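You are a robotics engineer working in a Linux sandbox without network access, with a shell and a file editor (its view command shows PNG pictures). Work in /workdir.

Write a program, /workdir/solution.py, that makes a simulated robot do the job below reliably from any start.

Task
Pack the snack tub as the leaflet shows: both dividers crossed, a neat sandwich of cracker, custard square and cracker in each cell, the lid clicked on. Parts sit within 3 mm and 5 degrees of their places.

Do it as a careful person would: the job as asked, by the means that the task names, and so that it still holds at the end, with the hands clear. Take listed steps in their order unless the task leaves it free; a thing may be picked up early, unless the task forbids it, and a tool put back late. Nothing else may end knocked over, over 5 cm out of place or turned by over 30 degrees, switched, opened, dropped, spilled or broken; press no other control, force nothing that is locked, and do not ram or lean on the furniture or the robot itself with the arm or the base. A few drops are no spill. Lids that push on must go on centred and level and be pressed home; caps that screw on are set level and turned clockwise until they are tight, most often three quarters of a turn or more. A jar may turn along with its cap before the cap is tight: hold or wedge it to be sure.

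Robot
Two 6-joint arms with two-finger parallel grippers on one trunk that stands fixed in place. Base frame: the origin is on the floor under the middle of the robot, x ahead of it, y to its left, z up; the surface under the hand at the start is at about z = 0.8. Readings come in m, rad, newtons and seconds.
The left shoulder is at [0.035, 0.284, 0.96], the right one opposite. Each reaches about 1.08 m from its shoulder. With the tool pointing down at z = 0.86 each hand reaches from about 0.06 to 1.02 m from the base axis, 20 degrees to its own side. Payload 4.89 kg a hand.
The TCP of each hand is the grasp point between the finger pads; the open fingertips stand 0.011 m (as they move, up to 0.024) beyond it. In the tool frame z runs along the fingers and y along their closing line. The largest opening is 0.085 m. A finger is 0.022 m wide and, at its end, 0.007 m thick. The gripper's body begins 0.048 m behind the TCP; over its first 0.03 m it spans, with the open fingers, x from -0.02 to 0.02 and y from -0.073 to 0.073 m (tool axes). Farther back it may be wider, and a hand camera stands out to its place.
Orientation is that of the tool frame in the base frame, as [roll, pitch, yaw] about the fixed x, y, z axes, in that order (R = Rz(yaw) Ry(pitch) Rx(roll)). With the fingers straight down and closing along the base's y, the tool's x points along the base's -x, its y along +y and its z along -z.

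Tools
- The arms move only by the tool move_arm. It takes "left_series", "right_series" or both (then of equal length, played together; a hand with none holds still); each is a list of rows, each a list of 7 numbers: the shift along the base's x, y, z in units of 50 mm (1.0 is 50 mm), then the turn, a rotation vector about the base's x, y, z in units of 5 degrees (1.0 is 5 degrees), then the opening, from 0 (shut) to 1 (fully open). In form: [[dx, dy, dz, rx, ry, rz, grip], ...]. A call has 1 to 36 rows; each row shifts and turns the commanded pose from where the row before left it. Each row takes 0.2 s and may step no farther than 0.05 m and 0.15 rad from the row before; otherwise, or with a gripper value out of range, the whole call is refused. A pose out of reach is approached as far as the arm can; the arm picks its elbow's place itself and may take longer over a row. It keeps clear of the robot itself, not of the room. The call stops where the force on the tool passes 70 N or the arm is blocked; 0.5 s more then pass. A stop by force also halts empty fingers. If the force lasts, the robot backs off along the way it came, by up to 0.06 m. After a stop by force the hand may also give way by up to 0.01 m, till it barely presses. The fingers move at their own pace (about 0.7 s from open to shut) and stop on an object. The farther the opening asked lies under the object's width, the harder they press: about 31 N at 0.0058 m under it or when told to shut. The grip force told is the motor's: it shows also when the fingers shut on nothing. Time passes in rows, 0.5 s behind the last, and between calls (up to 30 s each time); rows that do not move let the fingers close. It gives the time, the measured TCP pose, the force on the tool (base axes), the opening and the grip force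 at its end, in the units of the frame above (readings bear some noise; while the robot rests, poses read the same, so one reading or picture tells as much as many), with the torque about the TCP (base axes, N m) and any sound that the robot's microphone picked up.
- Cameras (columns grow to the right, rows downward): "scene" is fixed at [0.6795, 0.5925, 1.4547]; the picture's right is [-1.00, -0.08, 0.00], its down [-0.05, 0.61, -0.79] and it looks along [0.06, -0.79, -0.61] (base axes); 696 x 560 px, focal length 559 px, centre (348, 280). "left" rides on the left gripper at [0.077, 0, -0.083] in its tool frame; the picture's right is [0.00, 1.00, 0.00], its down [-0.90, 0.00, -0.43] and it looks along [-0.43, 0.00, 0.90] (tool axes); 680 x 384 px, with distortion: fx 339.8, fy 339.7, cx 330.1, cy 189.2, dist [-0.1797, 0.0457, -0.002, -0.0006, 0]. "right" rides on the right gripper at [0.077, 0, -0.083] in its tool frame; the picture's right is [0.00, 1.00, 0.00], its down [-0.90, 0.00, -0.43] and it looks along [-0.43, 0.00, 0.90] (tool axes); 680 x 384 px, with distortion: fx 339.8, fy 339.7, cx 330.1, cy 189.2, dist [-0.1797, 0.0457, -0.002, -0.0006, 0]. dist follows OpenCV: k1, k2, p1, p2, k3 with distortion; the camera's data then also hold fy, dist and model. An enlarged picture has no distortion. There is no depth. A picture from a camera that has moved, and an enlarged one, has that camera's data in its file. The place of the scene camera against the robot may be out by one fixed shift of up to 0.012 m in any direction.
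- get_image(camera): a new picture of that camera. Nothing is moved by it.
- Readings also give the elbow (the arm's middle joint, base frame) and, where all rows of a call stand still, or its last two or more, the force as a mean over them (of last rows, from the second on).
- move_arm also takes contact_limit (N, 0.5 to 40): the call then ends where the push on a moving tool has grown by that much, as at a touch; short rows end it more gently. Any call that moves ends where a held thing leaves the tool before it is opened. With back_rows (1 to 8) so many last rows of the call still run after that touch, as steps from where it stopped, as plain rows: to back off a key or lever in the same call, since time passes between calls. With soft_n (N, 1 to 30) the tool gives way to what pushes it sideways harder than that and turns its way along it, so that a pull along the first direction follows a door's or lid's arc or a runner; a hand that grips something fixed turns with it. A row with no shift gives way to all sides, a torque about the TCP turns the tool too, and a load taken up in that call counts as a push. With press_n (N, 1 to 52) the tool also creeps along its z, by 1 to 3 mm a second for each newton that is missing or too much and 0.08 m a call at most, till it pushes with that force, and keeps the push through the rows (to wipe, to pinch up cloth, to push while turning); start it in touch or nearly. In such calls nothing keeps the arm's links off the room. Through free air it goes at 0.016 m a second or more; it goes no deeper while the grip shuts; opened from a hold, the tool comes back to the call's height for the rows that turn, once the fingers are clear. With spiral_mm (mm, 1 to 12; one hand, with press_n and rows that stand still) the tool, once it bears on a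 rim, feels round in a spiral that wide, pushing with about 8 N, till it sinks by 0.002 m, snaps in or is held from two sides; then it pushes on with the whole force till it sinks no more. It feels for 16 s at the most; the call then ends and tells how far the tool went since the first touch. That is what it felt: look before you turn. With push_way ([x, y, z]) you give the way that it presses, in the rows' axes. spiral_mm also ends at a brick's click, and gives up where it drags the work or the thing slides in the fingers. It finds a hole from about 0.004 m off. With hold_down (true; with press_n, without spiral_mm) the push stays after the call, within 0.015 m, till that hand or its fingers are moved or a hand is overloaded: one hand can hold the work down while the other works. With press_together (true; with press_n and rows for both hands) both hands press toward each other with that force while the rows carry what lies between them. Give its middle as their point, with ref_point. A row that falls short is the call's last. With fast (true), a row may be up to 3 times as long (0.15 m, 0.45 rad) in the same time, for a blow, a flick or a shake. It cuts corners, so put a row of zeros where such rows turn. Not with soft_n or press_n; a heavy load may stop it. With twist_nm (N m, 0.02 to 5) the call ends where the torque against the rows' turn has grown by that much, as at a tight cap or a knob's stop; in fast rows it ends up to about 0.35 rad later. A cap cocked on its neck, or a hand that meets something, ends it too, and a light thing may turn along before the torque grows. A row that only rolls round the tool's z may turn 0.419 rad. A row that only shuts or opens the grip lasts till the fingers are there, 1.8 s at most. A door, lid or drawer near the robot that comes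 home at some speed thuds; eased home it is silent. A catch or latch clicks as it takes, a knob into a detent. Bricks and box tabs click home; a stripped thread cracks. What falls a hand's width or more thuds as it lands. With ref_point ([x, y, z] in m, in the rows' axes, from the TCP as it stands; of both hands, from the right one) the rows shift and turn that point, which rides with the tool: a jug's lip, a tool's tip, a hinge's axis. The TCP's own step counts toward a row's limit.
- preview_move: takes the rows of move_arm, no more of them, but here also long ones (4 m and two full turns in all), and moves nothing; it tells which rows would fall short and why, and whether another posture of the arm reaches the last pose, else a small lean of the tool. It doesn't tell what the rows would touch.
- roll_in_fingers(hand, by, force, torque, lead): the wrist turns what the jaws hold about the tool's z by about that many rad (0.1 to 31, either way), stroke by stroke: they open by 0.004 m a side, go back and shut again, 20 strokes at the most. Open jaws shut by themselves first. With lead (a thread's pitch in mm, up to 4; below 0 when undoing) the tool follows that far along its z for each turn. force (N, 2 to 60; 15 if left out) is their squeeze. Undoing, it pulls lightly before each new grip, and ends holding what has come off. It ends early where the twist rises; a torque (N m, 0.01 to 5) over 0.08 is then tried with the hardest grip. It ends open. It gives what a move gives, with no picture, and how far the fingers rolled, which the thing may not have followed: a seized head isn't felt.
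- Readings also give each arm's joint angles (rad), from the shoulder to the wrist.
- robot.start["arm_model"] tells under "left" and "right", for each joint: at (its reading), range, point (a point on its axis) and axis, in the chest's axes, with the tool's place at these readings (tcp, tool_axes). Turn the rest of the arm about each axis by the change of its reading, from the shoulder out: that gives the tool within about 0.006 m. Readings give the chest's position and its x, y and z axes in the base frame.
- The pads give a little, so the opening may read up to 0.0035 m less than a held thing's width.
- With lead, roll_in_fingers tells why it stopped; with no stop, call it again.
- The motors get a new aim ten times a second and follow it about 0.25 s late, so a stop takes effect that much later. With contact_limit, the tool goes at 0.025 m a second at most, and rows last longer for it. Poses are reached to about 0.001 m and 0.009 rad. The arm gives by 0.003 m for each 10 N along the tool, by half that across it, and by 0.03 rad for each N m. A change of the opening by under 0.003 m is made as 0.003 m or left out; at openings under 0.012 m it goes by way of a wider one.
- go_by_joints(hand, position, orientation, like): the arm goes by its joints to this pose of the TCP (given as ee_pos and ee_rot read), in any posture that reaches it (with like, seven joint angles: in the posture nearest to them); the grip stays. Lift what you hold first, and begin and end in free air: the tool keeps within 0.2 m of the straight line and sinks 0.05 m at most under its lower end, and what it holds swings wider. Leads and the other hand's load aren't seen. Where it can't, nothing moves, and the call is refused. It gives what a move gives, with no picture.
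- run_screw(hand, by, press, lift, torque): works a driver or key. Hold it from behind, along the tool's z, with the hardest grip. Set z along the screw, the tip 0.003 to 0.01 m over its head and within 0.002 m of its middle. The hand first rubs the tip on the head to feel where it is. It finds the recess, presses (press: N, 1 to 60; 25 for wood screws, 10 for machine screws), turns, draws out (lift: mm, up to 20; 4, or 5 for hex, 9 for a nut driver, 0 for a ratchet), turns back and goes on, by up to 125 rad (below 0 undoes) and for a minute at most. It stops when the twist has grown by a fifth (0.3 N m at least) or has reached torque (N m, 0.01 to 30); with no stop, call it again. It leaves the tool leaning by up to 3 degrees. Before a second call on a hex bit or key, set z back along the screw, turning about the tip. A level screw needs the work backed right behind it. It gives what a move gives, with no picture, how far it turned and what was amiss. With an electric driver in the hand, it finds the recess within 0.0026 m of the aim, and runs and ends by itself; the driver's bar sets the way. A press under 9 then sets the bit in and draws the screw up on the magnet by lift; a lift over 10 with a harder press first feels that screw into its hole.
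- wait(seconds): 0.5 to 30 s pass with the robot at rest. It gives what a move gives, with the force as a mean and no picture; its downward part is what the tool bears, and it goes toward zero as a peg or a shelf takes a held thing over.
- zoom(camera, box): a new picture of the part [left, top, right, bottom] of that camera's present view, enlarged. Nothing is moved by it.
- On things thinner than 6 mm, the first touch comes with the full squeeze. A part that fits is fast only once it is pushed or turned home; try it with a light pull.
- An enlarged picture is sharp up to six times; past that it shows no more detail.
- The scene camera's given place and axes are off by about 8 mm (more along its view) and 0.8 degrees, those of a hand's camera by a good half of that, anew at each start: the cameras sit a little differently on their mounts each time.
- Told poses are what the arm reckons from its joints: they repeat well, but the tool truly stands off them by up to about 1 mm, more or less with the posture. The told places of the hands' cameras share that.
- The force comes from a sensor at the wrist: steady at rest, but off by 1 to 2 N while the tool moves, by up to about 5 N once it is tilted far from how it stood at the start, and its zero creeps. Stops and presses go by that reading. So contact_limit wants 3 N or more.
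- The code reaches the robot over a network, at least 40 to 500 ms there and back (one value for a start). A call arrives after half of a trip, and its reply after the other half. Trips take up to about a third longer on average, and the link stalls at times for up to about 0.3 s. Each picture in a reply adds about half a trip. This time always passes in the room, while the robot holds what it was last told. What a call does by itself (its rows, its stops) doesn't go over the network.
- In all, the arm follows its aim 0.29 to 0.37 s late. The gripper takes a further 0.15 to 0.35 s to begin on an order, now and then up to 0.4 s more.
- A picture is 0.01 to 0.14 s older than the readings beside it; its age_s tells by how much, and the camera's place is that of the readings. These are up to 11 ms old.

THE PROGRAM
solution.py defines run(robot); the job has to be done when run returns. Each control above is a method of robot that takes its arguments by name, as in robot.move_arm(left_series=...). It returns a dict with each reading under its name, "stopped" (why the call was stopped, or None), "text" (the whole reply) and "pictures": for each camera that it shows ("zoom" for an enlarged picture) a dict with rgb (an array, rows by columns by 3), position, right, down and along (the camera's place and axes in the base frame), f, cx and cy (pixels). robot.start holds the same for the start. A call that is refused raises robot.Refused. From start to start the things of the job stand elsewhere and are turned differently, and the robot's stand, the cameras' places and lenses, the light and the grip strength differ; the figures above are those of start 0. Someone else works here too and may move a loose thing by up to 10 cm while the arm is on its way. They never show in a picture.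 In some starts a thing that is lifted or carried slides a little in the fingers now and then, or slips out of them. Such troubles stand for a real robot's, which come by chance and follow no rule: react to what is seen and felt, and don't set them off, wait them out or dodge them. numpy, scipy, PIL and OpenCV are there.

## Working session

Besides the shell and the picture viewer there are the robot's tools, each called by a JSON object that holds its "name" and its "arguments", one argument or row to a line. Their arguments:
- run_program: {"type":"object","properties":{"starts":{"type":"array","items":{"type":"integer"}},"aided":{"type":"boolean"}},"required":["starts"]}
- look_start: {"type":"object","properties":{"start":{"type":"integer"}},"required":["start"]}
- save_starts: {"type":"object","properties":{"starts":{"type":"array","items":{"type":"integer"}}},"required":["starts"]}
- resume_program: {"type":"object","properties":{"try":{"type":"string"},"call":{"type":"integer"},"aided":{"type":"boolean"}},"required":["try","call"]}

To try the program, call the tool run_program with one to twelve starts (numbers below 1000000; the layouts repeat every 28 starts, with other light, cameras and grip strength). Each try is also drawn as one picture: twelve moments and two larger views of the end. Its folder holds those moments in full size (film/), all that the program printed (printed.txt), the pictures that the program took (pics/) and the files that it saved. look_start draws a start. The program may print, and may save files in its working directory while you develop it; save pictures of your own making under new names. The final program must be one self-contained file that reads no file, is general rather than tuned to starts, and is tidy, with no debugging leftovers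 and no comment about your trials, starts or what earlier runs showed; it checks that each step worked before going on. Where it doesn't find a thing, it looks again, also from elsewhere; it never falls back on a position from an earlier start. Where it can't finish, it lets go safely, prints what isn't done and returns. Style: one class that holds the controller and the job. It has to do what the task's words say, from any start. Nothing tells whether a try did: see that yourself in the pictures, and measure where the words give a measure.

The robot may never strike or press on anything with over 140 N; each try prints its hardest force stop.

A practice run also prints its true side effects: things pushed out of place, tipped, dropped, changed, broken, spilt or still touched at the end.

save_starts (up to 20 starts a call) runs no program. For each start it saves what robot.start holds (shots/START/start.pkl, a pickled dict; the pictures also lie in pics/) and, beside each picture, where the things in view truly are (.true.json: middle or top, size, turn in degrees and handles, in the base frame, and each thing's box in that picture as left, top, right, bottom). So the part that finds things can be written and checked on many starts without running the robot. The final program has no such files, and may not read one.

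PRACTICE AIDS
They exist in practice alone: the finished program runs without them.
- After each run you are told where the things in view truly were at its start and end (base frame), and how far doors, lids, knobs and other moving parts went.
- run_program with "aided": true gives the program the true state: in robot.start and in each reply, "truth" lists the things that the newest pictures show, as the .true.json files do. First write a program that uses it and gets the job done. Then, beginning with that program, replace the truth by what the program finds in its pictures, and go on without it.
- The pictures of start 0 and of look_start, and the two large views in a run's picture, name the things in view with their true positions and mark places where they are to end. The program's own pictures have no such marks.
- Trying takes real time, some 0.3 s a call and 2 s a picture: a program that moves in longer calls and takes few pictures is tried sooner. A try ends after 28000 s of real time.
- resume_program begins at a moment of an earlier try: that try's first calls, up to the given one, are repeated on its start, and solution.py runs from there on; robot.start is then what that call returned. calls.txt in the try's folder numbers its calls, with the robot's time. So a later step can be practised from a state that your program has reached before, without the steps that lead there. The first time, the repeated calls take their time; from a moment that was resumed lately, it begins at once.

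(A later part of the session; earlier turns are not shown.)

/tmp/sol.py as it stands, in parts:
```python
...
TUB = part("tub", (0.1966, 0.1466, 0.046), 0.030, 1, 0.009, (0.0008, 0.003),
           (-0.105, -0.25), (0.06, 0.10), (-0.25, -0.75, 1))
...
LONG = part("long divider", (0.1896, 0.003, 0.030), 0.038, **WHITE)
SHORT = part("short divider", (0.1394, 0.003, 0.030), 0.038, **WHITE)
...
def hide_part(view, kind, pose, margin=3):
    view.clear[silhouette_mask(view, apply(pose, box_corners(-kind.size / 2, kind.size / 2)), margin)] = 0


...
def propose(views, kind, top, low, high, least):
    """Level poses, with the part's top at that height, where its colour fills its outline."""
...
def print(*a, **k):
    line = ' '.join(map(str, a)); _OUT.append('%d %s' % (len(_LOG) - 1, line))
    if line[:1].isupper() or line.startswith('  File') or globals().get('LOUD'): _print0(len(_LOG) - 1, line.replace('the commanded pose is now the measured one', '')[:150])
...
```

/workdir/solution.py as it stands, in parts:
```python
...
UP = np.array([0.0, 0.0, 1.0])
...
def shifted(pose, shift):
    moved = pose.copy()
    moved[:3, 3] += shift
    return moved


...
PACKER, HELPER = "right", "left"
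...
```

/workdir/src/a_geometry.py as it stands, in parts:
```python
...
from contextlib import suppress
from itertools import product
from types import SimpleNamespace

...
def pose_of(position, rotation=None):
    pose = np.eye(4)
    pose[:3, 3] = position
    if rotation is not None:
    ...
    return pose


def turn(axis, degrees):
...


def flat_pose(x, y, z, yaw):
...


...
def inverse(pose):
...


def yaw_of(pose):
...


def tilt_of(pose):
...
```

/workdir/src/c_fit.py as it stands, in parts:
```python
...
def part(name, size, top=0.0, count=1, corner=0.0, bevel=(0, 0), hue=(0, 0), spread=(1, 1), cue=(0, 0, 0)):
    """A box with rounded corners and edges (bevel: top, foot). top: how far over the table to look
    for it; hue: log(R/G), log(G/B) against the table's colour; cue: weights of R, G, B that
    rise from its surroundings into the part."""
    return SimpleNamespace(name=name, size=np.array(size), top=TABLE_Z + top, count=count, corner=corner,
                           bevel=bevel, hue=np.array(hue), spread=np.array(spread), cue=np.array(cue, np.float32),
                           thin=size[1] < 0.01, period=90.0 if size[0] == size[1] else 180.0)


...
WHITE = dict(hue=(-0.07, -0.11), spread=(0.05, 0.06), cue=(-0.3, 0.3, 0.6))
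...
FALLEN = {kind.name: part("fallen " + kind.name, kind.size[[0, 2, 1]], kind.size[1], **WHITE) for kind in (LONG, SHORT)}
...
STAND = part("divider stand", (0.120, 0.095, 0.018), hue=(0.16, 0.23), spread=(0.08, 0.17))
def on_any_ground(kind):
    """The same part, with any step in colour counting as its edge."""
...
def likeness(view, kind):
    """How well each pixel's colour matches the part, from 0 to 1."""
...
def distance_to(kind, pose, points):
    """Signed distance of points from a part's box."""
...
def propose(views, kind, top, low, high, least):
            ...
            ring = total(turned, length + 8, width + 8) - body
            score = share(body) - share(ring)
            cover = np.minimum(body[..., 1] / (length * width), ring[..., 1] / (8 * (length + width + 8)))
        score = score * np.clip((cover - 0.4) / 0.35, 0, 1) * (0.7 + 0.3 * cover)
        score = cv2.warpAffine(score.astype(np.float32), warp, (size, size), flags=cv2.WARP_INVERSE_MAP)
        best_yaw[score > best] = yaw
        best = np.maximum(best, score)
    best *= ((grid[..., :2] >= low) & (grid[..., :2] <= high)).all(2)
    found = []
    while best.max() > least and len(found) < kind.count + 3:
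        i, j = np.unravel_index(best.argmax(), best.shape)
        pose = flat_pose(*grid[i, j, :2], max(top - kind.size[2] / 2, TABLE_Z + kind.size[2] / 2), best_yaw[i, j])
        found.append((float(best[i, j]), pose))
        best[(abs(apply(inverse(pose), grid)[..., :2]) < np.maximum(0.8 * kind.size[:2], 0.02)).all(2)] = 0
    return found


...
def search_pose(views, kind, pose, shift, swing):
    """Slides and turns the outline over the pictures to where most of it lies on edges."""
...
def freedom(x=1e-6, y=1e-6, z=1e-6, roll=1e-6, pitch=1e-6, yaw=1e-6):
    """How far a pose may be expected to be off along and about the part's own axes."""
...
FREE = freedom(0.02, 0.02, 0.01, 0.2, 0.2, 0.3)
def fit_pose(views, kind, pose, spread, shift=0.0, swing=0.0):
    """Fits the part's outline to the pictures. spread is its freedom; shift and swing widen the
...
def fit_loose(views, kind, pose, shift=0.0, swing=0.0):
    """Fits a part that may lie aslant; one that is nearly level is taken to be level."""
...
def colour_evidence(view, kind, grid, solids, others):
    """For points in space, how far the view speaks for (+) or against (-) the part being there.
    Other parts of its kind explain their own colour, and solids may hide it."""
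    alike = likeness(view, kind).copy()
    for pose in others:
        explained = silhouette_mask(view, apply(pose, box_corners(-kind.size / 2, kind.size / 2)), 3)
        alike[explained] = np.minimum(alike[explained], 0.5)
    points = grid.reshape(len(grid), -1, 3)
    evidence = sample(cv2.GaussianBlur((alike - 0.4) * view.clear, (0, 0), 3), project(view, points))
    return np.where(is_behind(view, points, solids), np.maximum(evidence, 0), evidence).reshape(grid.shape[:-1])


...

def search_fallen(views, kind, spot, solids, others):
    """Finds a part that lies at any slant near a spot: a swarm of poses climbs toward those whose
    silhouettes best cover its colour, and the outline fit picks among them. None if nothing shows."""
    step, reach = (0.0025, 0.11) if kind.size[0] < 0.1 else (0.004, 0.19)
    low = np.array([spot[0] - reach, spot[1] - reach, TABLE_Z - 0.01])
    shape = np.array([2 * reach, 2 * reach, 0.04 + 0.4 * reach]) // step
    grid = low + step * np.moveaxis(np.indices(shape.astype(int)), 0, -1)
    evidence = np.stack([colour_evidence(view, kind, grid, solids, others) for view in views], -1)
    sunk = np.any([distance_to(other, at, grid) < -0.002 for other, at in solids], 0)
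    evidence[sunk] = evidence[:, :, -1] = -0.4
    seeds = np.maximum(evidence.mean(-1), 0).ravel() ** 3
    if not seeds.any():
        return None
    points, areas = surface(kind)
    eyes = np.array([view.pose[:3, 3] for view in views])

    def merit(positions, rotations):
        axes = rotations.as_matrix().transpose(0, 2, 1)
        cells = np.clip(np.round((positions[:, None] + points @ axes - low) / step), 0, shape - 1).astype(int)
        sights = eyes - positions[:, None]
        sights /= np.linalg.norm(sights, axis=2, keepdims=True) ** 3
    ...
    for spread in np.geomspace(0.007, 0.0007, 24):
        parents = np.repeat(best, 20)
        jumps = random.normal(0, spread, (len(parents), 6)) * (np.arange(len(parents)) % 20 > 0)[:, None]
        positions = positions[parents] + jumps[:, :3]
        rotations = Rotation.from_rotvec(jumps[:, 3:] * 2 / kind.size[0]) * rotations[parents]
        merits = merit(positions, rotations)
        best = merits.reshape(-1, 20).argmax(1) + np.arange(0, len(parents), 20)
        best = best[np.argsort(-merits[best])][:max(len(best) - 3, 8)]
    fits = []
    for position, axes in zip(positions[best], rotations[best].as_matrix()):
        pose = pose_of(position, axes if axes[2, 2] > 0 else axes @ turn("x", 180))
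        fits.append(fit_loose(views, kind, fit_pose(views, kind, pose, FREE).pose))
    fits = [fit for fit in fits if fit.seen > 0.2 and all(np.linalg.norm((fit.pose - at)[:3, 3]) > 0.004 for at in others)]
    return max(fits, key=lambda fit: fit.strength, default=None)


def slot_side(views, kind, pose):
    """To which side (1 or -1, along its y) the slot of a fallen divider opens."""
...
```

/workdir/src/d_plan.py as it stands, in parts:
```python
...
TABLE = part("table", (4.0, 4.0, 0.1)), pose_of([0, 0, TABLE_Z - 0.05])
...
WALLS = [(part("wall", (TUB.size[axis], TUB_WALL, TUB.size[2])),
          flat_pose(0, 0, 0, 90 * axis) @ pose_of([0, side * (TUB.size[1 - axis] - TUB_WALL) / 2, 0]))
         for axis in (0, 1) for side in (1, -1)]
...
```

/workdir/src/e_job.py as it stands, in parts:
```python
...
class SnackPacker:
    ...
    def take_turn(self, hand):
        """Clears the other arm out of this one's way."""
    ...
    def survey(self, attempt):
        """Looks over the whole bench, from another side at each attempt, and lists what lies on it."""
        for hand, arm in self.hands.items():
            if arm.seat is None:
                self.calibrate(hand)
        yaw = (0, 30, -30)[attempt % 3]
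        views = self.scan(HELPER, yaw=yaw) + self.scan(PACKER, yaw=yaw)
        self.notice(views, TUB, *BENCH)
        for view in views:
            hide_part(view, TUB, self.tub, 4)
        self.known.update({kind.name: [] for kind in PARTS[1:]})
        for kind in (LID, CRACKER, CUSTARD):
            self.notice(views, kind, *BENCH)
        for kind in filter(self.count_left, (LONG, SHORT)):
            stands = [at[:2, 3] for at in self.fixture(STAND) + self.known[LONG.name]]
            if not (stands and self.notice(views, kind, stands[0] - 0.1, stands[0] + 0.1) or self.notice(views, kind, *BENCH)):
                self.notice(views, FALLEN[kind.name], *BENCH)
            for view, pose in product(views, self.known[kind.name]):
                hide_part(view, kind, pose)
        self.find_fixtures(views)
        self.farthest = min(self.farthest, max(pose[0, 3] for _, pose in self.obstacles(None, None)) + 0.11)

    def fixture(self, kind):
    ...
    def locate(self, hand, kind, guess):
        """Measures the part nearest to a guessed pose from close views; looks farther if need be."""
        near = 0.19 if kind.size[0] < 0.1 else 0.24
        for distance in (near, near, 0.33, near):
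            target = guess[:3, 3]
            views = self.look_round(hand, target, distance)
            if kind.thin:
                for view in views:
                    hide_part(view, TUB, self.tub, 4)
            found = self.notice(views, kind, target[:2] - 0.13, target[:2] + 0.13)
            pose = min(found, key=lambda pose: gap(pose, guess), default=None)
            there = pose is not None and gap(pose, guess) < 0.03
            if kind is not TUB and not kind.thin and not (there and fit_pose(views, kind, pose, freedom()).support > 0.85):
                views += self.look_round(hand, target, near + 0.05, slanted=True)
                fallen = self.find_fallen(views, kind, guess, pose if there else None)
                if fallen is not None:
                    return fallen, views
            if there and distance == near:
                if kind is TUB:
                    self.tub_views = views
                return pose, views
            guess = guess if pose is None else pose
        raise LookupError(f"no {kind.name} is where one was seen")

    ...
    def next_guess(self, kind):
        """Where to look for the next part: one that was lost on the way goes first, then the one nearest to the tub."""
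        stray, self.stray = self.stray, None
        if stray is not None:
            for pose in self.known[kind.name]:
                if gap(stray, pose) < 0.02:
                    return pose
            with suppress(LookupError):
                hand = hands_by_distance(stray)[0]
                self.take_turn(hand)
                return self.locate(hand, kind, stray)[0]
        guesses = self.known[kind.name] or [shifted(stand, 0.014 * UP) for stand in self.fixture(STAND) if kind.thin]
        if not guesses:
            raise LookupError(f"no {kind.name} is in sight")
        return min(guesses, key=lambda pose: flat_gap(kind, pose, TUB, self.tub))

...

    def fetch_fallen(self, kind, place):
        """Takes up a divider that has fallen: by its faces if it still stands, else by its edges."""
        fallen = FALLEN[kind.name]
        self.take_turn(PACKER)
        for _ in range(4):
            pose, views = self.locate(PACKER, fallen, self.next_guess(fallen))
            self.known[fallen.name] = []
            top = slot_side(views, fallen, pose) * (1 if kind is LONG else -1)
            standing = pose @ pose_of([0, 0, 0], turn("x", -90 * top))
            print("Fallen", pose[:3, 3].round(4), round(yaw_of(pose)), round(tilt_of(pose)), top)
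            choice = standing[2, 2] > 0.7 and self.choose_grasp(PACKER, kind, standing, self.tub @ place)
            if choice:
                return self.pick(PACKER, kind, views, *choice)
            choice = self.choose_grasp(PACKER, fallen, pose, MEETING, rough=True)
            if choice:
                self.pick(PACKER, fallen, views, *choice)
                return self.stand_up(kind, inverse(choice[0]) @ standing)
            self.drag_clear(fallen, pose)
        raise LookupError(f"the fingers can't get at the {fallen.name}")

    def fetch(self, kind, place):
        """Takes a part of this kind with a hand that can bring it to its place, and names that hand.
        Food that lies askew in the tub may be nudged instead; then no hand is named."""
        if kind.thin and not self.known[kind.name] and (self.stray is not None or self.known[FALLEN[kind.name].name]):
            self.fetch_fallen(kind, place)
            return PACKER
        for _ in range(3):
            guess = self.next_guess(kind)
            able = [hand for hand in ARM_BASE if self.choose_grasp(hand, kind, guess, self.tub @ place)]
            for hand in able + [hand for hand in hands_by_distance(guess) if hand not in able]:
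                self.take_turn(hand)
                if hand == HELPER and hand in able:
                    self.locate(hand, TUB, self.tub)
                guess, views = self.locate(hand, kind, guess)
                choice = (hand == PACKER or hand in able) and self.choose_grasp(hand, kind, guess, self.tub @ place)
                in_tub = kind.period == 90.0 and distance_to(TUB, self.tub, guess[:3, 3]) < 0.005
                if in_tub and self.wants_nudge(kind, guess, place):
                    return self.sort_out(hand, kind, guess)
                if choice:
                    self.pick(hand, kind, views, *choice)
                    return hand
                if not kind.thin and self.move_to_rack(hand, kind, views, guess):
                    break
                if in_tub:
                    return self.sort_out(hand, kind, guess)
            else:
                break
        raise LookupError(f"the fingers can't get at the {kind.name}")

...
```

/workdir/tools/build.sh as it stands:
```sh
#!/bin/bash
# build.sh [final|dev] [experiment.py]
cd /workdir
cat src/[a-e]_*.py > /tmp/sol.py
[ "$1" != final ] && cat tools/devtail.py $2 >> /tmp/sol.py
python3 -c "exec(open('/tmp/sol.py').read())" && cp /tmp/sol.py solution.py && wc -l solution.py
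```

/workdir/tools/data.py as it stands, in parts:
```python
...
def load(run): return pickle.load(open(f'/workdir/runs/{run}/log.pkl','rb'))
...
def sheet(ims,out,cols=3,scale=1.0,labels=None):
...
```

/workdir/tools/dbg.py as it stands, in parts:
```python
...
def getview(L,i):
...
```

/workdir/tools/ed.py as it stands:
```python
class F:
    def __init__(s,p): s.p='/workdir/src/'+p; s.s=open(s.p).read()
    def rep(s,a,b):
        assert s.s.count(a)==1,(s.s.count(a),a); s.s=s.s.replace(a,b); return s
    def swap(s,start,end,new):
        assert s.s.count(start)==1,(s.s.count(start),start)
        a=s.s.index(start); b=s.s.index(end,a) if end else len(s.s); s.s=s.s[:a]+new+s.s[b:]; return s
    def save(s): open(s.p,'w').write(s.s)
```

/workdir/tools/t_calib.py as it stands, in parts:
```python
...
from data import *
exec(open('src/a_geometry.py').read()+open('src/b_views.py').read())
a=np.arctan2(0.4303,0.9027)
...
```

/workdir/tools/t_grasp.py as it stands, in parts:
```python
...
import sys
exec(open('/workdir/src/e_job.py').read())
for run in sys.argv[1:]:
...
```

View /workdir/view/b.png

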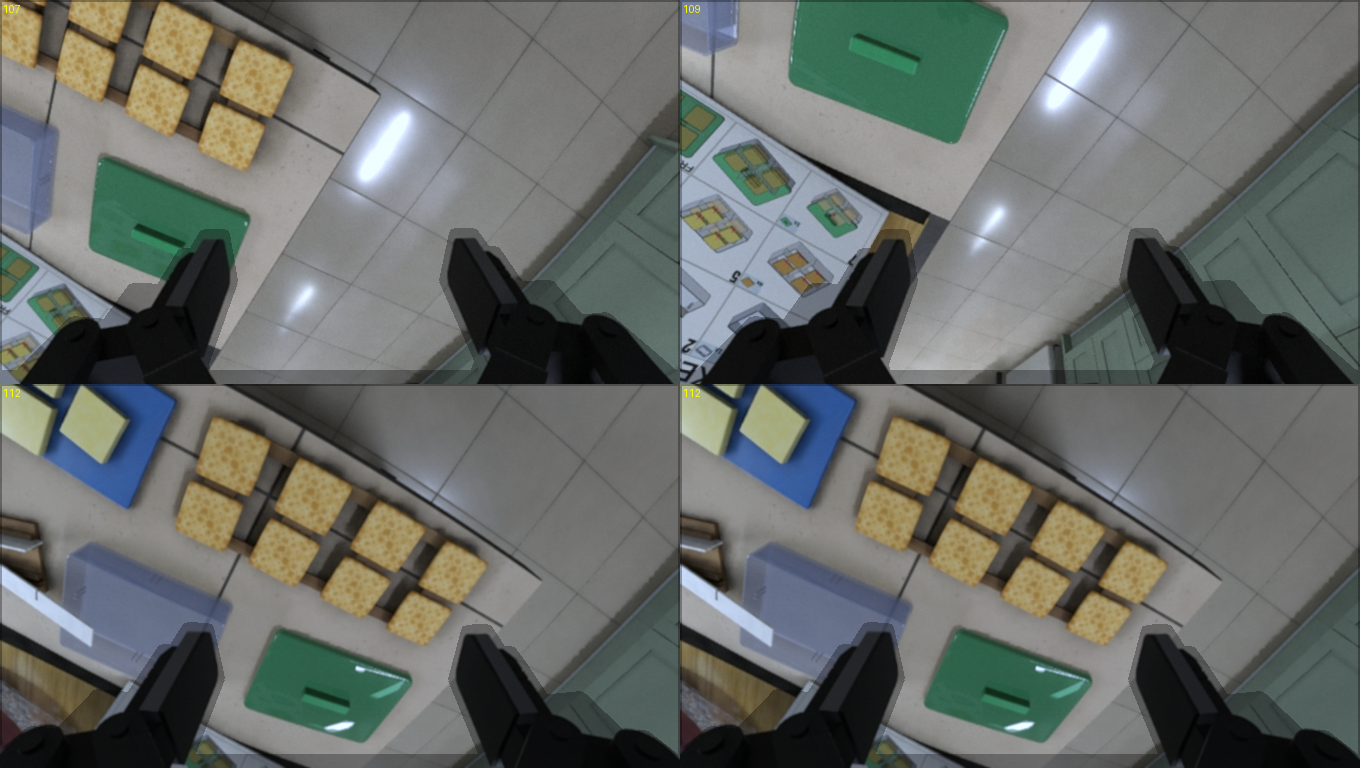

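View /workdir/view/a.png

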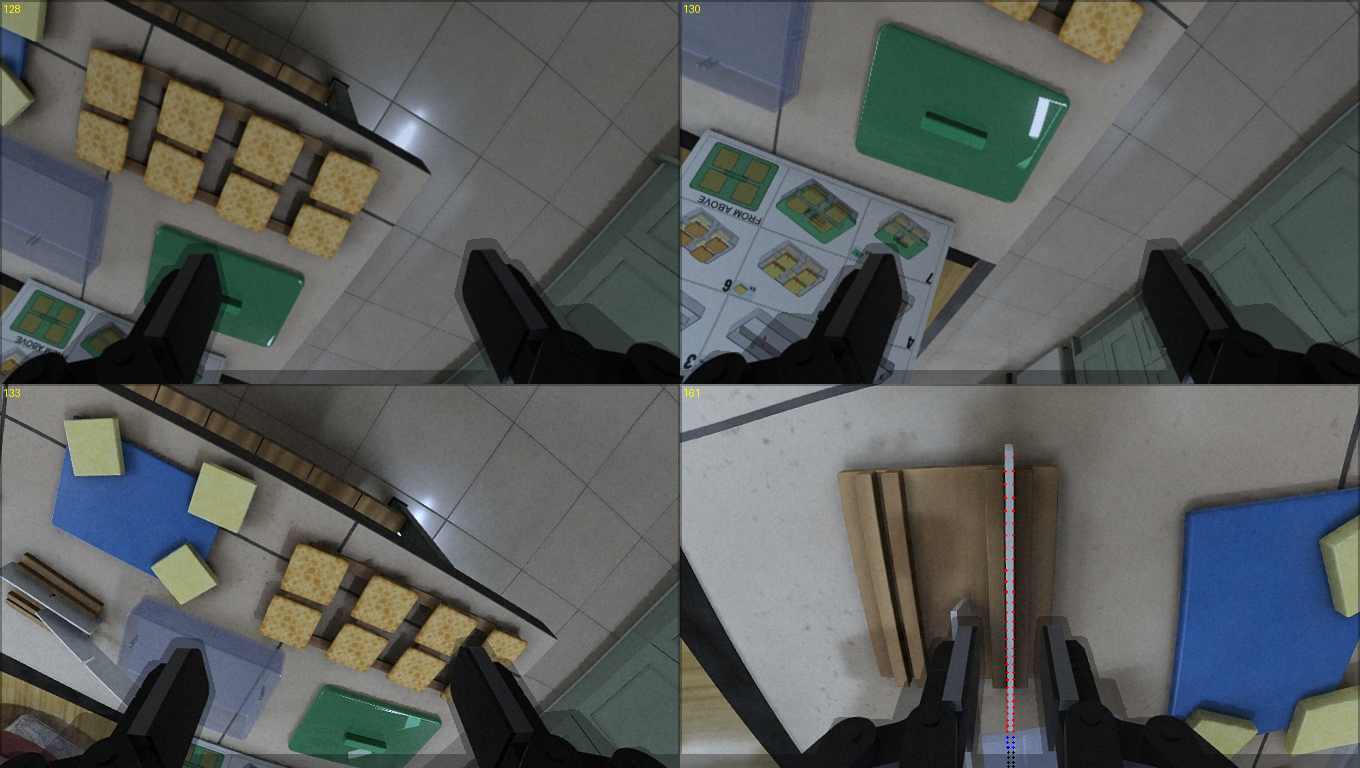

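```bash
cd /workdir/tools; cat > t_x.py <<'EOF'
from dbg import *
import time,glob,os
runs=[os.path.basename(p) for p in sorted(glob.glob('../runs/038_*')+glob.glob('../runs/041_*')+glob.glob('../runs/03[3-6]_*'))]
for run in runs[:22]:
    try: L=load(run)
    except Exception: continue
    T={}
    for e in L[:90]:
        for t in e['reply'].get('truth') or []:
            if 'divider' in t['name'] and 'holder' not in t['name'] and t['name'] not in T: T[t['name']]=flat_pose(*t['centre'],t['yaw'])
    if len(T)<2: continue
    sur=[i for i,e in enumerate(L) if 'state' in e and e['stack'][-4:-2]==['survey','scan']][:6]
    loc=[i for i,e in enumerate(L) if 'state' in e and e['stack'][-5:-2]==['fetch','locate','look_round']][:2]
    out=[]
    for ids in (sur,loc):
        views=[getview(L,i) for i in ids]
        tub=L[loc[0]]['state']['known']['tub'][0] if ids is loc else L[sur[-1]+2].get('state',L[loc[0]]['state'])['known']['tub'][0]
        for v in views: hide_part(v,TUB,tub,4)
        c=T['long divider'][:2,3]
        for name,kind in (('long divider',LONG),('short divider',SHORT)): pass
        S={k.name:propose(views,k,k.top,c-0.13,c+0.13,0.2) for k in (LONG,SHORT)}
        out.append(' | '.join('%s: '%n[:1]+' '.join('%.2f'%max([s for s,p in S[k] if abs((inverse(T[n])@p)[1,3])<0.005] or [0]) for k in S) for n in ('long divider','short divider')))
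    print(run,'  ||  '.join(out))
EOF
python3 t_x.py
```

```text
033_start1 l: 0.00 0.00 | s: 0.00 0.00  ||  l: 0.00 0.00 | s: 0.00 0.00
034_start4 l: 0.00 0.00 | s: 0.00 0.00  ||  l: 0.00 0.00 | s: 0.00 0.00
035_start4 l: 0.00 0.00 | s: 0.00 0.00  ||  l: 0.00 0.00 | s: 0.00 0.00
036_start4 l: 0.00 0.00 | s: 0.00 0.00  ||  l: 0.00 0.00 | s: 0.00 0.00
038_start39 l: 1.34 0.74 | s: 0.52 1.34  ||  l: 1.32 0.74 | s: 0.52 1.44
038_start43 l: 1.18 0.70 | s: 0.76 1.29  ||  l: 1.12 0.72 | s: 0.79 1.37
038_start44 l: 1.29 0.71 | s: 0.53 1.31  ||  l: 1.34 0.81 | s: 0.54 1.43
038_start45 l: 1.36 0.87 | s: 0.53 1.35  ||  l: 1.24 0.73 | s: 0.51 1.20
038_start46 l: 1.16 0.81 | s: 0.51 1.36  ||  l: 1.06 0.74 | s: 0.53 1.42
038_start48 l: 1.14 0.68 | s: 0.43 1.16  ||  l: 0.90 0.70 | s: 0.56 1.34
038_start49 l: 1.31 0.73 | s: 0.47 1.15  ||  l: 1.34 0.72 | s: 0.55 1.46
038_start51 l: 1.30 0.70 | s: 0.52 1.29  ||  l: 1.40 0.76 | s: 0.57 1.46
041_start3 l: 1.37 0.71 | s: 0.42 0.88  ||  l: 1.25 0.66 | s: 0.48 1.35
041_start46 l: 1.13 0.83 | s: 0.54 1.42  ||  l: 1.21 0.76 | s: 0.54 1.38
```

```bash
cd /workdir/tools; cat > /tmp/e4.py <<'EOF'
from ed import F
f=F('c_fit.py')
f.rep('''    found = []
    for score, pose in [(0.3, last)]''','''    if kind.thin:
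        # A plate that fits the other divider's length better is that one.
        for better, rival in propose(views, SHORT if kind is LONG else LONG, kind.top, low, high, 0.4):
            proposals = [(score, pose) for score, pose in proposals if score > better or distance_to(kind, pose, rival[:3, 3]) > 0.005]
    found = []
    for score, pose in [(0.3, last)]''').save()
f=F('e_job.py')
f.rep('''            for view, pose in product(views, self.known[kind.name]):
                hide_part(view, kind, pose)
''','').save()
F('a_geometry.py').rep('from itertools import product\n','').save()
EOF
PYTHONPATH=. python3 /tmp/e4.py; ./build.sh dev /tmp/x.py
```

```text
1882 solution.py
```

{"name": "run_program", "arguments": {
  "starts": [46,3],
  "aided": true
}}

```text
start 46: the program ran to its end; ended at 888 s after 474 calls; force stops 0; side effects: none; picture: runs/042_start46/film.png
truly, at the start (base frame, m): snack tub middle [0.882, -0.229, 0.823], turned -87.0 degrees; long divider middle [0.923, -0.438, 0.823], turned -73.0 degrees; short divider middle [0.869, -0.455, 0.823], turned -73.0 degrees; plain cracker middle [0.63, 0.065, 0.817], turned -87.0 degrees; plain cracker middle [0.7, 0.067, 0.817], turned -87.0 degrees; custard square middle [0.758, -0.589, 0.805], turned -85.0 degrees; plain cracker middle [0.633, -0.025, 0.817], turned -89.0 degrees; plain cracker middle [0.703, -0.023, 0.817], turned -90.0 degrees; custard square middle [0.707, -0.43, 0.813], turned -95.0 degrees; plain cracker middle [0.635, -0.115, 0.817], turned -89.0 degrees; plain cracker middle [0.705, -0.113, 0.817], turned -91.0 degrees; custard square middle [0.677, -0.353, 0.813], turned -12.0 degrees; plain cracker middle [0.638, -0.205, 0.817],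 turned -86.0 degrees; plain cracker middle [0.708, -0.203, 0.817], turned -88.0 degrees; custard square middle [0.639, -0.425, 0.813], turned -96.0 degrees; snack tub lid middle [0.873, 0.036, 0.814], turned -85.0 degrees
truly, at the end (base frame, m): snack tub middle [0.881, -0.228, 0.823], turned -87.0 degrees; long divider middle [0.881, -0.228, 0.819], turned -87.0 degrees; short divider middle [0.881, -0.228, 0.819], turned 4.0 degrees; plain cracker middle [0.63, 0.065, 0.817], turned -87.0 degrees; plain cracker middle [0.7, 0.067, 0.817], turned -87.0 degrees; custard square middle [0.758, -0.589, 0.805], turned -85.0 degrees; plain cracker middle [0.633, -0.025, 0.817], turned -89.0 degrees; plain cracker middle [0.703, -0.023, 0.817], turned -90.0 degrees; custard square middle [0.707, -0.43, 0.813], turned -95.0 degrees; plain cracker middle [0.635, -0.115, 0.817], turned -89.0 degrees; plain cracker middle [0.705, -0.113, 0.817], turned -91.0 degrees; custard square middle [0.677, -0.353, 0.813], turned -12.0 degrees; plain cracker middle [0.638, -0.205, 0.817], turned -86.0 degrees; plain cracker middle [0.708, -0.203, 0.817], turned -88.0 degrees; custard square middle [0.639, -0.425, 0.813], turned -96.0 degrees; snack tub lid middle [0.873, 0.036, 0.814], turned -85.0 degrees
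91 DROP long divider [106.  14.  60.]
91 Looking again: staged.
144 Fallen [ 0.8926 -0.3634  0.8391] 101 13 1
315 DROP short divider [226. -26.  35.]
315 Looking again: staged.

start 3: the program ran to its end; ended at 602 s after 283 calls; force stops 0; side effects: none; picture: runs/042_start3/film.png
truly, at the start (base frame, m): snack tub middle [0.935, -0.117, 0.823], turned -87.0 degrees; long divider middle [0.953, -0.359, 0.823], turned -99.0 degrees; short divider middle [0.898, -0.35, 0.823], turned -99.0 degrees; plain cracker middle [0.685, 0.2, 0.817], turned -84.0 degrees; plain cracker middle [0.754, 0.205, 0.817], turned -84.0 degrees; custard square middle [0.778, -0.199, 0.813], turned 149.0 degrees; plain cracker middle [0.691, 0.11, 0.817], turned -87.0 degrees; plain cracker middle [0.761, 0.115, 0.817], turned -88.0 degrees; custard square middle [0.689, -0.338, 0.813], turned 27.0 degrees; plain cracker middle [0.697, 0.021, 0.817], turned -86.0 degrees; plain cracker middle [0.767, 0.025, 0.817], turned -88.0 degrees; custard square middle [0.674, -0.194, 0.813], turned -176.0 degrees; plain cracker middle [0.704, -0.069, 0.817], turned -83.0 degrees; plain cracker middle [0.773, -0.064, 0.817], turned -85.0 degrees; custard square middle [0.812, -0.494, 0.805], turned -142.0 degrees; snack tub lid middle [0.919, 0.136, 0.814], turned -84.0 degrees
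truly, at the end (base frame, m): snack tub middle [0.906, -0.137, 0.823], turned -87.0 degrees; long divider middle [0.93, -0.256, 0.854], turned -94.0 degrees; short divider middle [0.898, -0.35, 0.823], turned -99.0 degrees; plain cracker middle [0.685, 0.2, 0.817], turned -84.0 degrees; plain cracker middle [0.754, 0.205, 0.817], turned -84.0 degrees; custard square middle [0.778, -0.199, 0.813], turned 149.0 degrees; plain cracker middle [0.691, 0.11, 0.817], turned -87.0 degrees; plain cracker middle [0.761, 0.115, 0.817], turned -88.0 degrees; custard square middle [0.689, -0.338, 0.813], turned 27.0 degrees; plain cracker middle [0.767, 0.025, 0.817], turned -88.0 degrees; custard square middle [0.674, -0.194, 0.813], turned -176.0 degrees; plain cracker middle [0.773, -0.064, 0.817], turned -85.0 degrees; custard square middle [0.812, -0.494, 0.805], turned -142.0 degrees; snack tub lid middle [0.919, 0.136, 0.814], turned -84.0 degrees; divider holder middle [0.925, -0.354, 0.808], turned -99.0 degrees; custard board middle [0.738, -0.28, 0.804], turned -90.0 degrees
112 DROP long divider [95. 16. 60.]
112 Looking again: staged.
187 Looking again: no fallen long divider is in sight.
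235 Looking again: no long divider is where one was seen.
283 Looking again: no long divider is where one was seen.
283 Gave up the long divider could not be put in its place
```

```bash
cd /workdir/tools; cat ../runs/042_start3/out.txt | cut -c1-160| head -12; python3 dbg.py 042_start46 list 144 185 | grep -v "^  " | cut -c1-150; python3 - <<'EOF'
from dbg import *
L=load('042_start3')
ids=[i for i,e in enumerate(L) if 'state' in e and 140<i<190]
print(ids, [t for t in L[ids[0]]['reply']['truth'] if 'long' in t['name']])
sheet([getview(L,i).rgb for i in ids[2:8]],'a.png',2,0.9,ids[2:8])
EOF
```

```text
112 DROP long divider [95. 16. 60.]
112 Looking again: staged.
157   fallen? fallen long divider (array([ 1.1432, -0.1333,  0.8651]), 56, np.float64(0.28))
167   fallen? fallen long divider (array([ 0.9798, -0.1278,  0.8194]), 64, np.float64(0.24))
177   fallen? fallen long divider (array([ 1.1136, -0.0466,  0.882 ]), 61, np.float64(0.56))
187   fallen? fallen long divider (array([ 0.9806, -0.1339,  0.8175]), 66, np.float64(0.23))
187 Looking again: no fallen long divider is in sight.
235 Looking again: no long divider is where one was seen.
283 Looking again: no long divider is where one was seen.
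283 Gave up the long divider could not be put in its place
144 IMG look_round/_look
145 pick/travel/move 25 [ 0.8935 -0.3771  0.8939] F [-0.2, -0.4, 0.7] w 39.2 0.0N 
146 IMG pick/_look
147 fetch_fallen/pick/move 4 [ 0.8925 -0.3735  0.8794] F [0.0, -0.3, 0.3] w 39.2 0.0N 
148 IMG pick/_look
149 fetch_fallen/pick/move 2 [ 0.8925 -0.3726  0.8786] F [0.0, -0.5, 0.2] w 39.2 0.1N 
150 fetch/fetch_fallen/pick 8 [ 0.8926 -0.3673  0.86  ] F [-0.5, 0.1, 0.6] w 39.2 0.0N 
151 pick/grip/set_opening 1 [ 0.8926 -0.3674  0.86  ] F [-0.7, 0.1, 0.6] w 30.0 17.0N 
152 pick/grip/set_opening 1 [ 0.8926 -0.3674  0.86  ] F [-0.6, 0.1, 0.6] w 30.0 16.4N 
153 pick/grip/set_opening 1 [ 0.8926 -0.3674  0.86  ] F [-0.7, -0.1, 0.5] w 30.0 16.6N 
154 fetch_fallen/pick/move 4 [ 0.8923 -0.367   0.8737] F [-0.9, -0.8, -0.4] w 30.0 16.6N 
155 IMG pick/_look
156 carry/travel/move 22 [0.7001 0.0004 1.0493] F [0.2, 0.2, -0.7] w 30.0 16.5N 
157 IMG stand_up/_look
158 fetch_fallen/stand_up/move 15 [0.5812 0.1203 1.0194] F [0.5, -1.8, -0.6] w 85.1 0.2N 
159 stand_up/hand_over/move 14 [0.5822 0.1202 1.0274] F [-0.2, -2.1, -0.9] w 31.4 0.0N 
160 stand_up/hand_over/move 16 [0.632  0.071  1.0277] F [0.6, -1.9, -0.1] w 31.4 0.0N 
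161 hand_over/grip/set_opening 1 [0.6318 0.0709 1.0277] F [0.0, -2.2, -0.2] w 3.3 22.8N 
162 hand_over/grip/set_opening 1 [0.6318 0.0709 1.0278] F [-0.4, -2.4, -0.5] w 3.3 23.3N 
163 hand_over/grip/set_opening 1 [0.6318 0.0709 1.0278] F [-0.5, -2.4, 0.3] w 3.3 22.7N 
164 stand_up/hand_over/set_opening 1 [0.6998 0.0001 1.0489] F [-0.4, -0.1, -0.2] w 38.5 0.1N 
165 stand_up/hand_over/move 16 [ 0.6993 -0.0004  1.1194] F [-0.1, -0.3, -0.7] w 38.5 0.1N 
166 fetch_fallen/stand_up/move 22 [0.6319 0.0712 1.0188] F [0.2, -2.1, -0.4] w 3.0 22.3N 
167 stand_up/hand_over/move 2 [0.6779 0.0212 1.1148] F [-0.1, -0.6, -0.2] w 31.4 0.1N 
168 stand_up/hand_over/move 16 [0.6779 0.0211 1.044 ] F [0.2, -0.2, 0.3] w 31.4 0.0N 
169 hand_over/grip/set_opening 1 [0.6784 0.0216 1.0441] F [1.8, 1.6, 0.6] w 3.3 23.1N 
170 hand_over/grip/set_opening 1 [0.6784 0.0216 1.0441] F [1.7, 1.7, 0.3] w 3.3 22.9N 
171 hand_over/grip/set_opening 1 [0.6784 0.0216 1.0441] F [1.7, 1.4, 0.4] w 3.3 22.8N 
172 stand_up/hand_over/set_opening 1 [0.6323 0.0708 1.0189] F [-0.1, -1.9, -0.2] w 21.8 0.2N 
173 stand_up/hand_over/move 16 [0.5827 0.1204 1.0189] F [0.8, -1.9, -0.4] w 21.8 0.0N 
174 stand_up/let_go/set_opening 1 [0.5827 0.1204 1.0189] F [0.3, -2.0, -0.3] w 21.8 0.0N 
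175 fetch_fallen/stand_up/move 16 [0.4613 0.5005 1.0795] F [-0.1, -0.8, 0.4] w 21.8 0.1N 
176 carry/travel/move 15 [ 0.8788 -0.1986  1.044 ] F [-1.1, -0.2, 0.1] w 3.0 22.8N 
177 insert_divider/gauge_divider/move 16 [ 0.88   -0.2065  0.9057] F [-0.9, 0.3, -0.7] w 3.0 22.6N 
178 gauge_divider/sink/feel 5 [ 0.88   -0.2064  0.9057] F [-1.0, 0.1, -0.6] w 3.0 22.7N 
179 gauge_divider/sink/feel 5 [ 0.88   -0.2064  0.9058] F [-1.0, 0.2, -0.7] w 3.0 23.4N 
180 gauge_divider/sink/feel 5 [ 0.8799 -0.2064  0.9048] F [-0.7, 0.2, -0.5] w 3.0 23.1N 
181 gauge_divider/sink/feel 5 [ 0.8799 -0.2065  0.9039] F [-0.7, 0.1, 0.0] w 3.0 23.2N 
182 gauge_divider/sink/feel 5 [ 0.88   -0.2062  0.9029] F [0.1, -0.3, 0.2] w 3.0 22.8N 
183 gauge_divider/sink/feel 5 [ 0.8798 -0.2064  0.9017] F [-0.1, -0.5, 0.1] w 3.0 23.4N 
184 gauge_divider/sink/feel 5 [ 0.8799 -0.2063  0.9008] F [0.1, -0.1, 0.3] w 3.0 22.8N 
[141, 143, 145, 147, 149, 151, 153, 155, 157, 159, 161, 163, 165, 167, 169, 171, 173, 175, 177, 179, 181, 183, 185, 187] [{'name': 'long divider', 'centre': [0.93, -0.256, 0.854], 'size': [0.19, 0.003, 0.03], 'yaw': -94.0, 'tilt': 20, 'foot_top_z': [0.808, 0.901]}]
```

View /workdir/view/a.png

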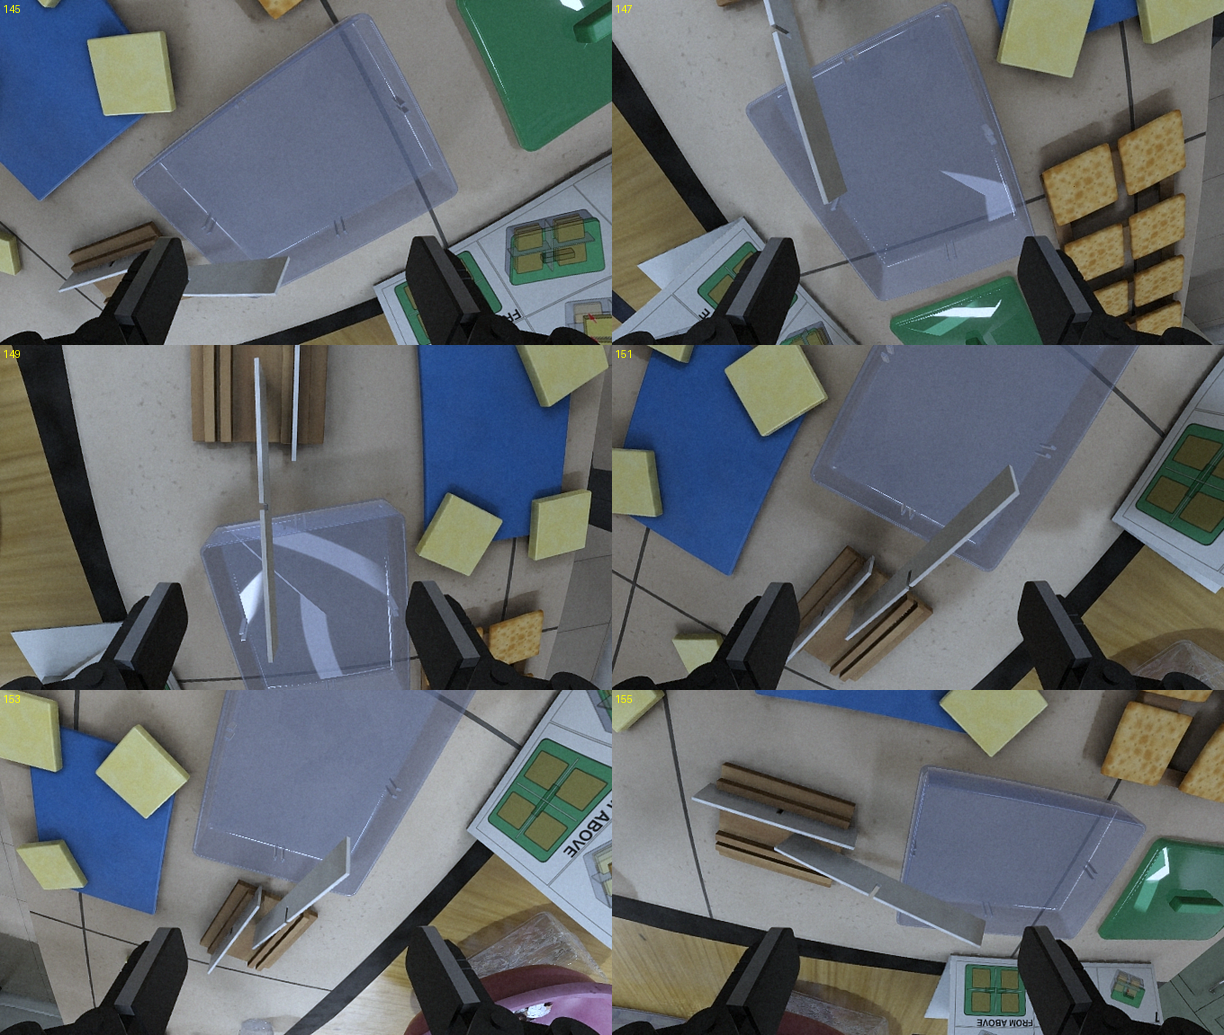

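```bash
cd /workdir/tools; cat > /tmp/e5.py <<'EOF'
from ed import F
f=F('c_fit.py')
f.rep('''    alike = likeness(view, kind).copy()
''','''    alike = cv2.dilate(likeness(view, kind), np.ones((7, 7) if kind.thin else (1, 1)))
''')
f.rep('''def search_fallen(views, kind, spot, solids, others):
    """Finds a part that lies at any slant near a spot: a swarm of poses climbs toward those whose
    silhouettes best cover its colour, and the outline fit picks among them. None if nothing shows."""
''','''def swarm(views, kind, spot, solids, others):
    """Likely poses, at any slant, of a part near a spot: a swarm climbs toward those whose
    silhouettes best cover its colour."""
''')
f.rep('''    if not seeds.any():
        return None''','''    if not seeds.any():
        return []''')
f.swap('''    fits = []
    for position, axes in zip(''','''    fits = [fit for fit in fits if fit.seen''','''    return [pose_of(position, axes if axes[2, 2] > 0 else axes @ turn("x", 180))
            for position, axes in zip(positions[best], rotations[best].as_matrix())]


def search_fallen(views, kind, spot, solids, others):
    """The best outline fit of a part that lies aslant near a spot; None if nothing shows.
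    Of a divider that is still on edge, only the upper edge is white."""
    poses = swarm(views, kind, spot, solids, others)
    if kind.plate:
        edge = part("edge", kind.size[[0, 2, 2]], **WHITE)
        for pose in swarm(views, edge, spot, solids, others)[:3]:
            pose = pose_of(pose[:3, 3], turn("zy", [0, 0]) @ turn("ZY", [yaw_of(pose), -np.degrees(np.arcsin(pose[2, 0]))]))
            pose = fit_pose(views, edge, pose, freedom(0.02, 0.01, 0.01, pitch=0.1, yaw=0.1), (0.02, 0.003, 0.003)).pose
            poses += [pose @ pose_of([0, 0, 0], turn("x", roll)) @ pose_of([0, (edge.size[1] - kind.size[1]) / 2, 0])
                      for roll in (60, 75, 90, 105, 120)]
        kind = on_any_ground(kind)
    fits = [fit_loose(views, kind, fit_pose(views, kind, pose, FREE).pose) for pose in poses]
''')
f.rep('''thin=size[1] < 0.01,''','''thin=size[1] < 0.01, plate=size[2] < 0.004,''')
f.rep('turn("zy", [0, 0]) @ ','')
f.save()
EOF
PYTHONPATH=. python3 /tmp/e5.py; cat > t_x.py <<'EOF'
from dbg import *
import time
k=FALLEN[LONG.name]
for run,sets in (('042_start3',[range(149,159,2),range(159,169,2),range(169,179,2),range(179,189,2)]),('042_start46',[range(136,146,2)])):
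  L=load(run)
  for ids in sets:
    ids=[i for i in ids]; views=[getview(L,i) for i in ids]
    T=[t for t in L[ids[0]]['reply']['truth'] if 'long' in t['name']]
    st=L[ids[0]]['state']; tub=st['known']['tub'][0]
    solids=[TABLE]+[(o,tub@p) for o,p in WALLS]+[(SHORT,p) for p in st['known'][SHORT.name]]+[(STAND,p) for n,p in st['fixtures'] if n==STAND.name]
    t=time.time(); spot=np.array([0.93,-0.23 if run.endswith('3') else -0.33,0.82]); f=search_fallen(views,k,spot,solids,[])
    print(run,T and (T[0]['centre'],T[0]['yaw'],T[0]['tilt']),f.pose[:3,3],round(yaw_of(f.pose)),round(tilt_of(f.pose)),round(f.support,2),round(f.strength,2),round(time.time()-t,1),slot_side(views,k,f.pose)*f.pose[:3,1])
    print('   ',[(p[:3,3].round(3).tolist(),round(yaw_of(p))) for p in swarm(views,part("edge", k.size[[0, 2, 2]], **WHITE),spot,solids,[])[:3]])
EOF
python3 t_x.py
```

```text
042_start3 ([0.93, -0.256, 0.854], -94.0, 20) [ 0.931  -0.2558  0.8544] -94 88 0.94 0.8 5.8 [ 0.0145 -0.3409  0.94  ]
    [([0.931, -0.259, 0.87], -95), ([0.932, -0.248, 0.872], 85), ([0.933, -0.238, 0.873], 84)]
042_start3 ([0.93, -0.256, 0.854], -94.0, 20) [ 0.931  -0.2556  0.8544] 86 88 0.94 0.8 5.7 [ 0.0176 -0.3423  0.9394]
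    [([0.931, -0.259, 0.87], -95), ([0.933, -0.231, 0.877], -96), ([0.931, -0.261, 0.869], 86)]
042_start3 ([0.93, -0.256, 0.854], -94.0, 20) [ 0.931  -0.2557  0.8544] 86 88 0.96 0.82 5.9 [ 0.0169 -0.3401  0.9402]
    [([0.931, -0.263, 0.866], 86), ([0.932, -0.255, 0.869], 84), ([0.935, -0.23, 0.875], 82)]
042_start3 ([0.93, -0.256, 0.854], -94.0, 20) [ 0.9332 -0.2281  0.8644] 86 88 0.78 0.65 6.3 [-0.0182  0.3422 -0.9394]
    [([0.934, -0.226, 0.878], 85), ([0.938, -0.197, 0.882], -96), ([0.939, -0.202, 0.88], -96)]
042_start46 ([0.893, -0.364, 0.839], -79.0, 92) [ 0.8925 -0.3635  0.8393] 101 14 1.0 0.97 6.6 [-0.9821 -0.1839 -0.04  ]
    [([0.887, -0.355, 0.878], -73), ([0.891, -0.353, 0.878], -82), ([0.889, -0.362, 0.868], -78)]
```

```bash
cd /workdir/tools; cat > /tmp/e6.py <<'EOF'
from ed import F
f=F('c_fit.py')
f.rep('''    fits = [fit_loose(views, kind, fit_pose(views, kind, pose, FREE).pose) for pose in poses]
''','''        poses += [search_pose(views, kind, fit_pose(views, kind, pose, FREE).pose, (0.04, 0, 0), 0) for pose in poses]
    fits = [fit_loose(views, kind, fit_pose(views, kind, pose, FREE).pose) for pose in poses]
''').save()
f=F('e_job.py')
f.rep('''        guesses = self.known[kind.name] or [shifted(stand, 0.014 * UP) for stand in self.fixture(STAND) if kind.thin]
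''','''        guesses = self.known[kind.name] or [shifted(stand, (self.tub - stand)[:3, 3] / 2) for stand in self.fixture(STAND) if kind.plate]
''')
f.rep('''        if kind.thin and not self.known[kind.name] and (self.stray is not None or self.known[FALLEN[kind.name].name]):
            self.fetch_fallen(kind, place)
            return PACKER
''','''        if kind.thin and not self.is_in_stand(kind):
            self.fetch_fallen(kind, place)
            return PACKER
''')
f.rep('''    def fetch_fallen(self''','''    def is_in_stand(self, kind):
        """Whether a divider is in its stand; if the survey hasn't shown it there, a close look tells."""
        for stand in [] if self.known[kind.name] else self.fixture(STAND):
            self.take_turn(PACKER)
            with suppress(LookupError):
                self.locate(PACKER, kind, shifted(stand, 0.014 * UP))
        return bool(self.known[kind.name])

    def fetch_fallen(self''')
f.save()
EOF
PYTHONPATH=. python3 /tmp/e6.py; python3 t_x.py | grep -v "^  "; sed '1s/.*/FALL=dict(times=3,seed=1,near=0.35); ATTEMPTS=7/' x_fall.py > /tmp/x.py; ./build.sh dev /tmp/x.py; sed -i 's/^            print("Fallen", \(.*\))$/            print("Fallen", \1, [(t["centre"], t["yaw"], t["tilt"]) for t in self.reply.get("truth") or [] if t["name"] == kind.name])/' ../solution.py; grep -n '"Fallen"' ../solution.py
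```

```text
042_start3 ([0.93, -0.256, 0.854], -94.0, 20) [ 0.931  -0.2558  0.8544] -94 88 0.94 0.8 10.2 [ 0.0145 -0.3409  0.94  ]
042_start3 ([0.93, -0.256, 0.854], -94.0, 20) [ 0.931  -0.2556  0.8544] 86 88 0.94 0.8 9.6 [ 0.0176 -0.3423  0.9394]
042_start3 ([0.93, -0.256, 0.854], -94.0, 20) [ 0.931  -0.2557  0.8544] 86 88 0.96 0.82 9.6 [ 0.0169 -0.3401  0.9402]
042_start3 ([0.93, -0.256, 0.854], -94.0, 20) [ 0.9332 -0.2281  0.8644] 86 88 0.78 0.65 9.5 [-0.0182  0.3422 -0.9394]
042_start46 ([0.893, -0.364, 0.839], -79.0, 92) [ 0.8925 -0.3635  0.8393] -79 13 1.0 0.97 9.3 [-0.9821 -0.1844 -0.0379]
1904 solution.py
1630:            print("Fallen", pose[:3, 3].round(4), round(yaw_of(pose)), round(tilt_of(pose)), top, [(t["centre"], t["yaw"], t["tilt"]) for t in self.reply.get("truth") or [] if t["name"] == kind.name])
```

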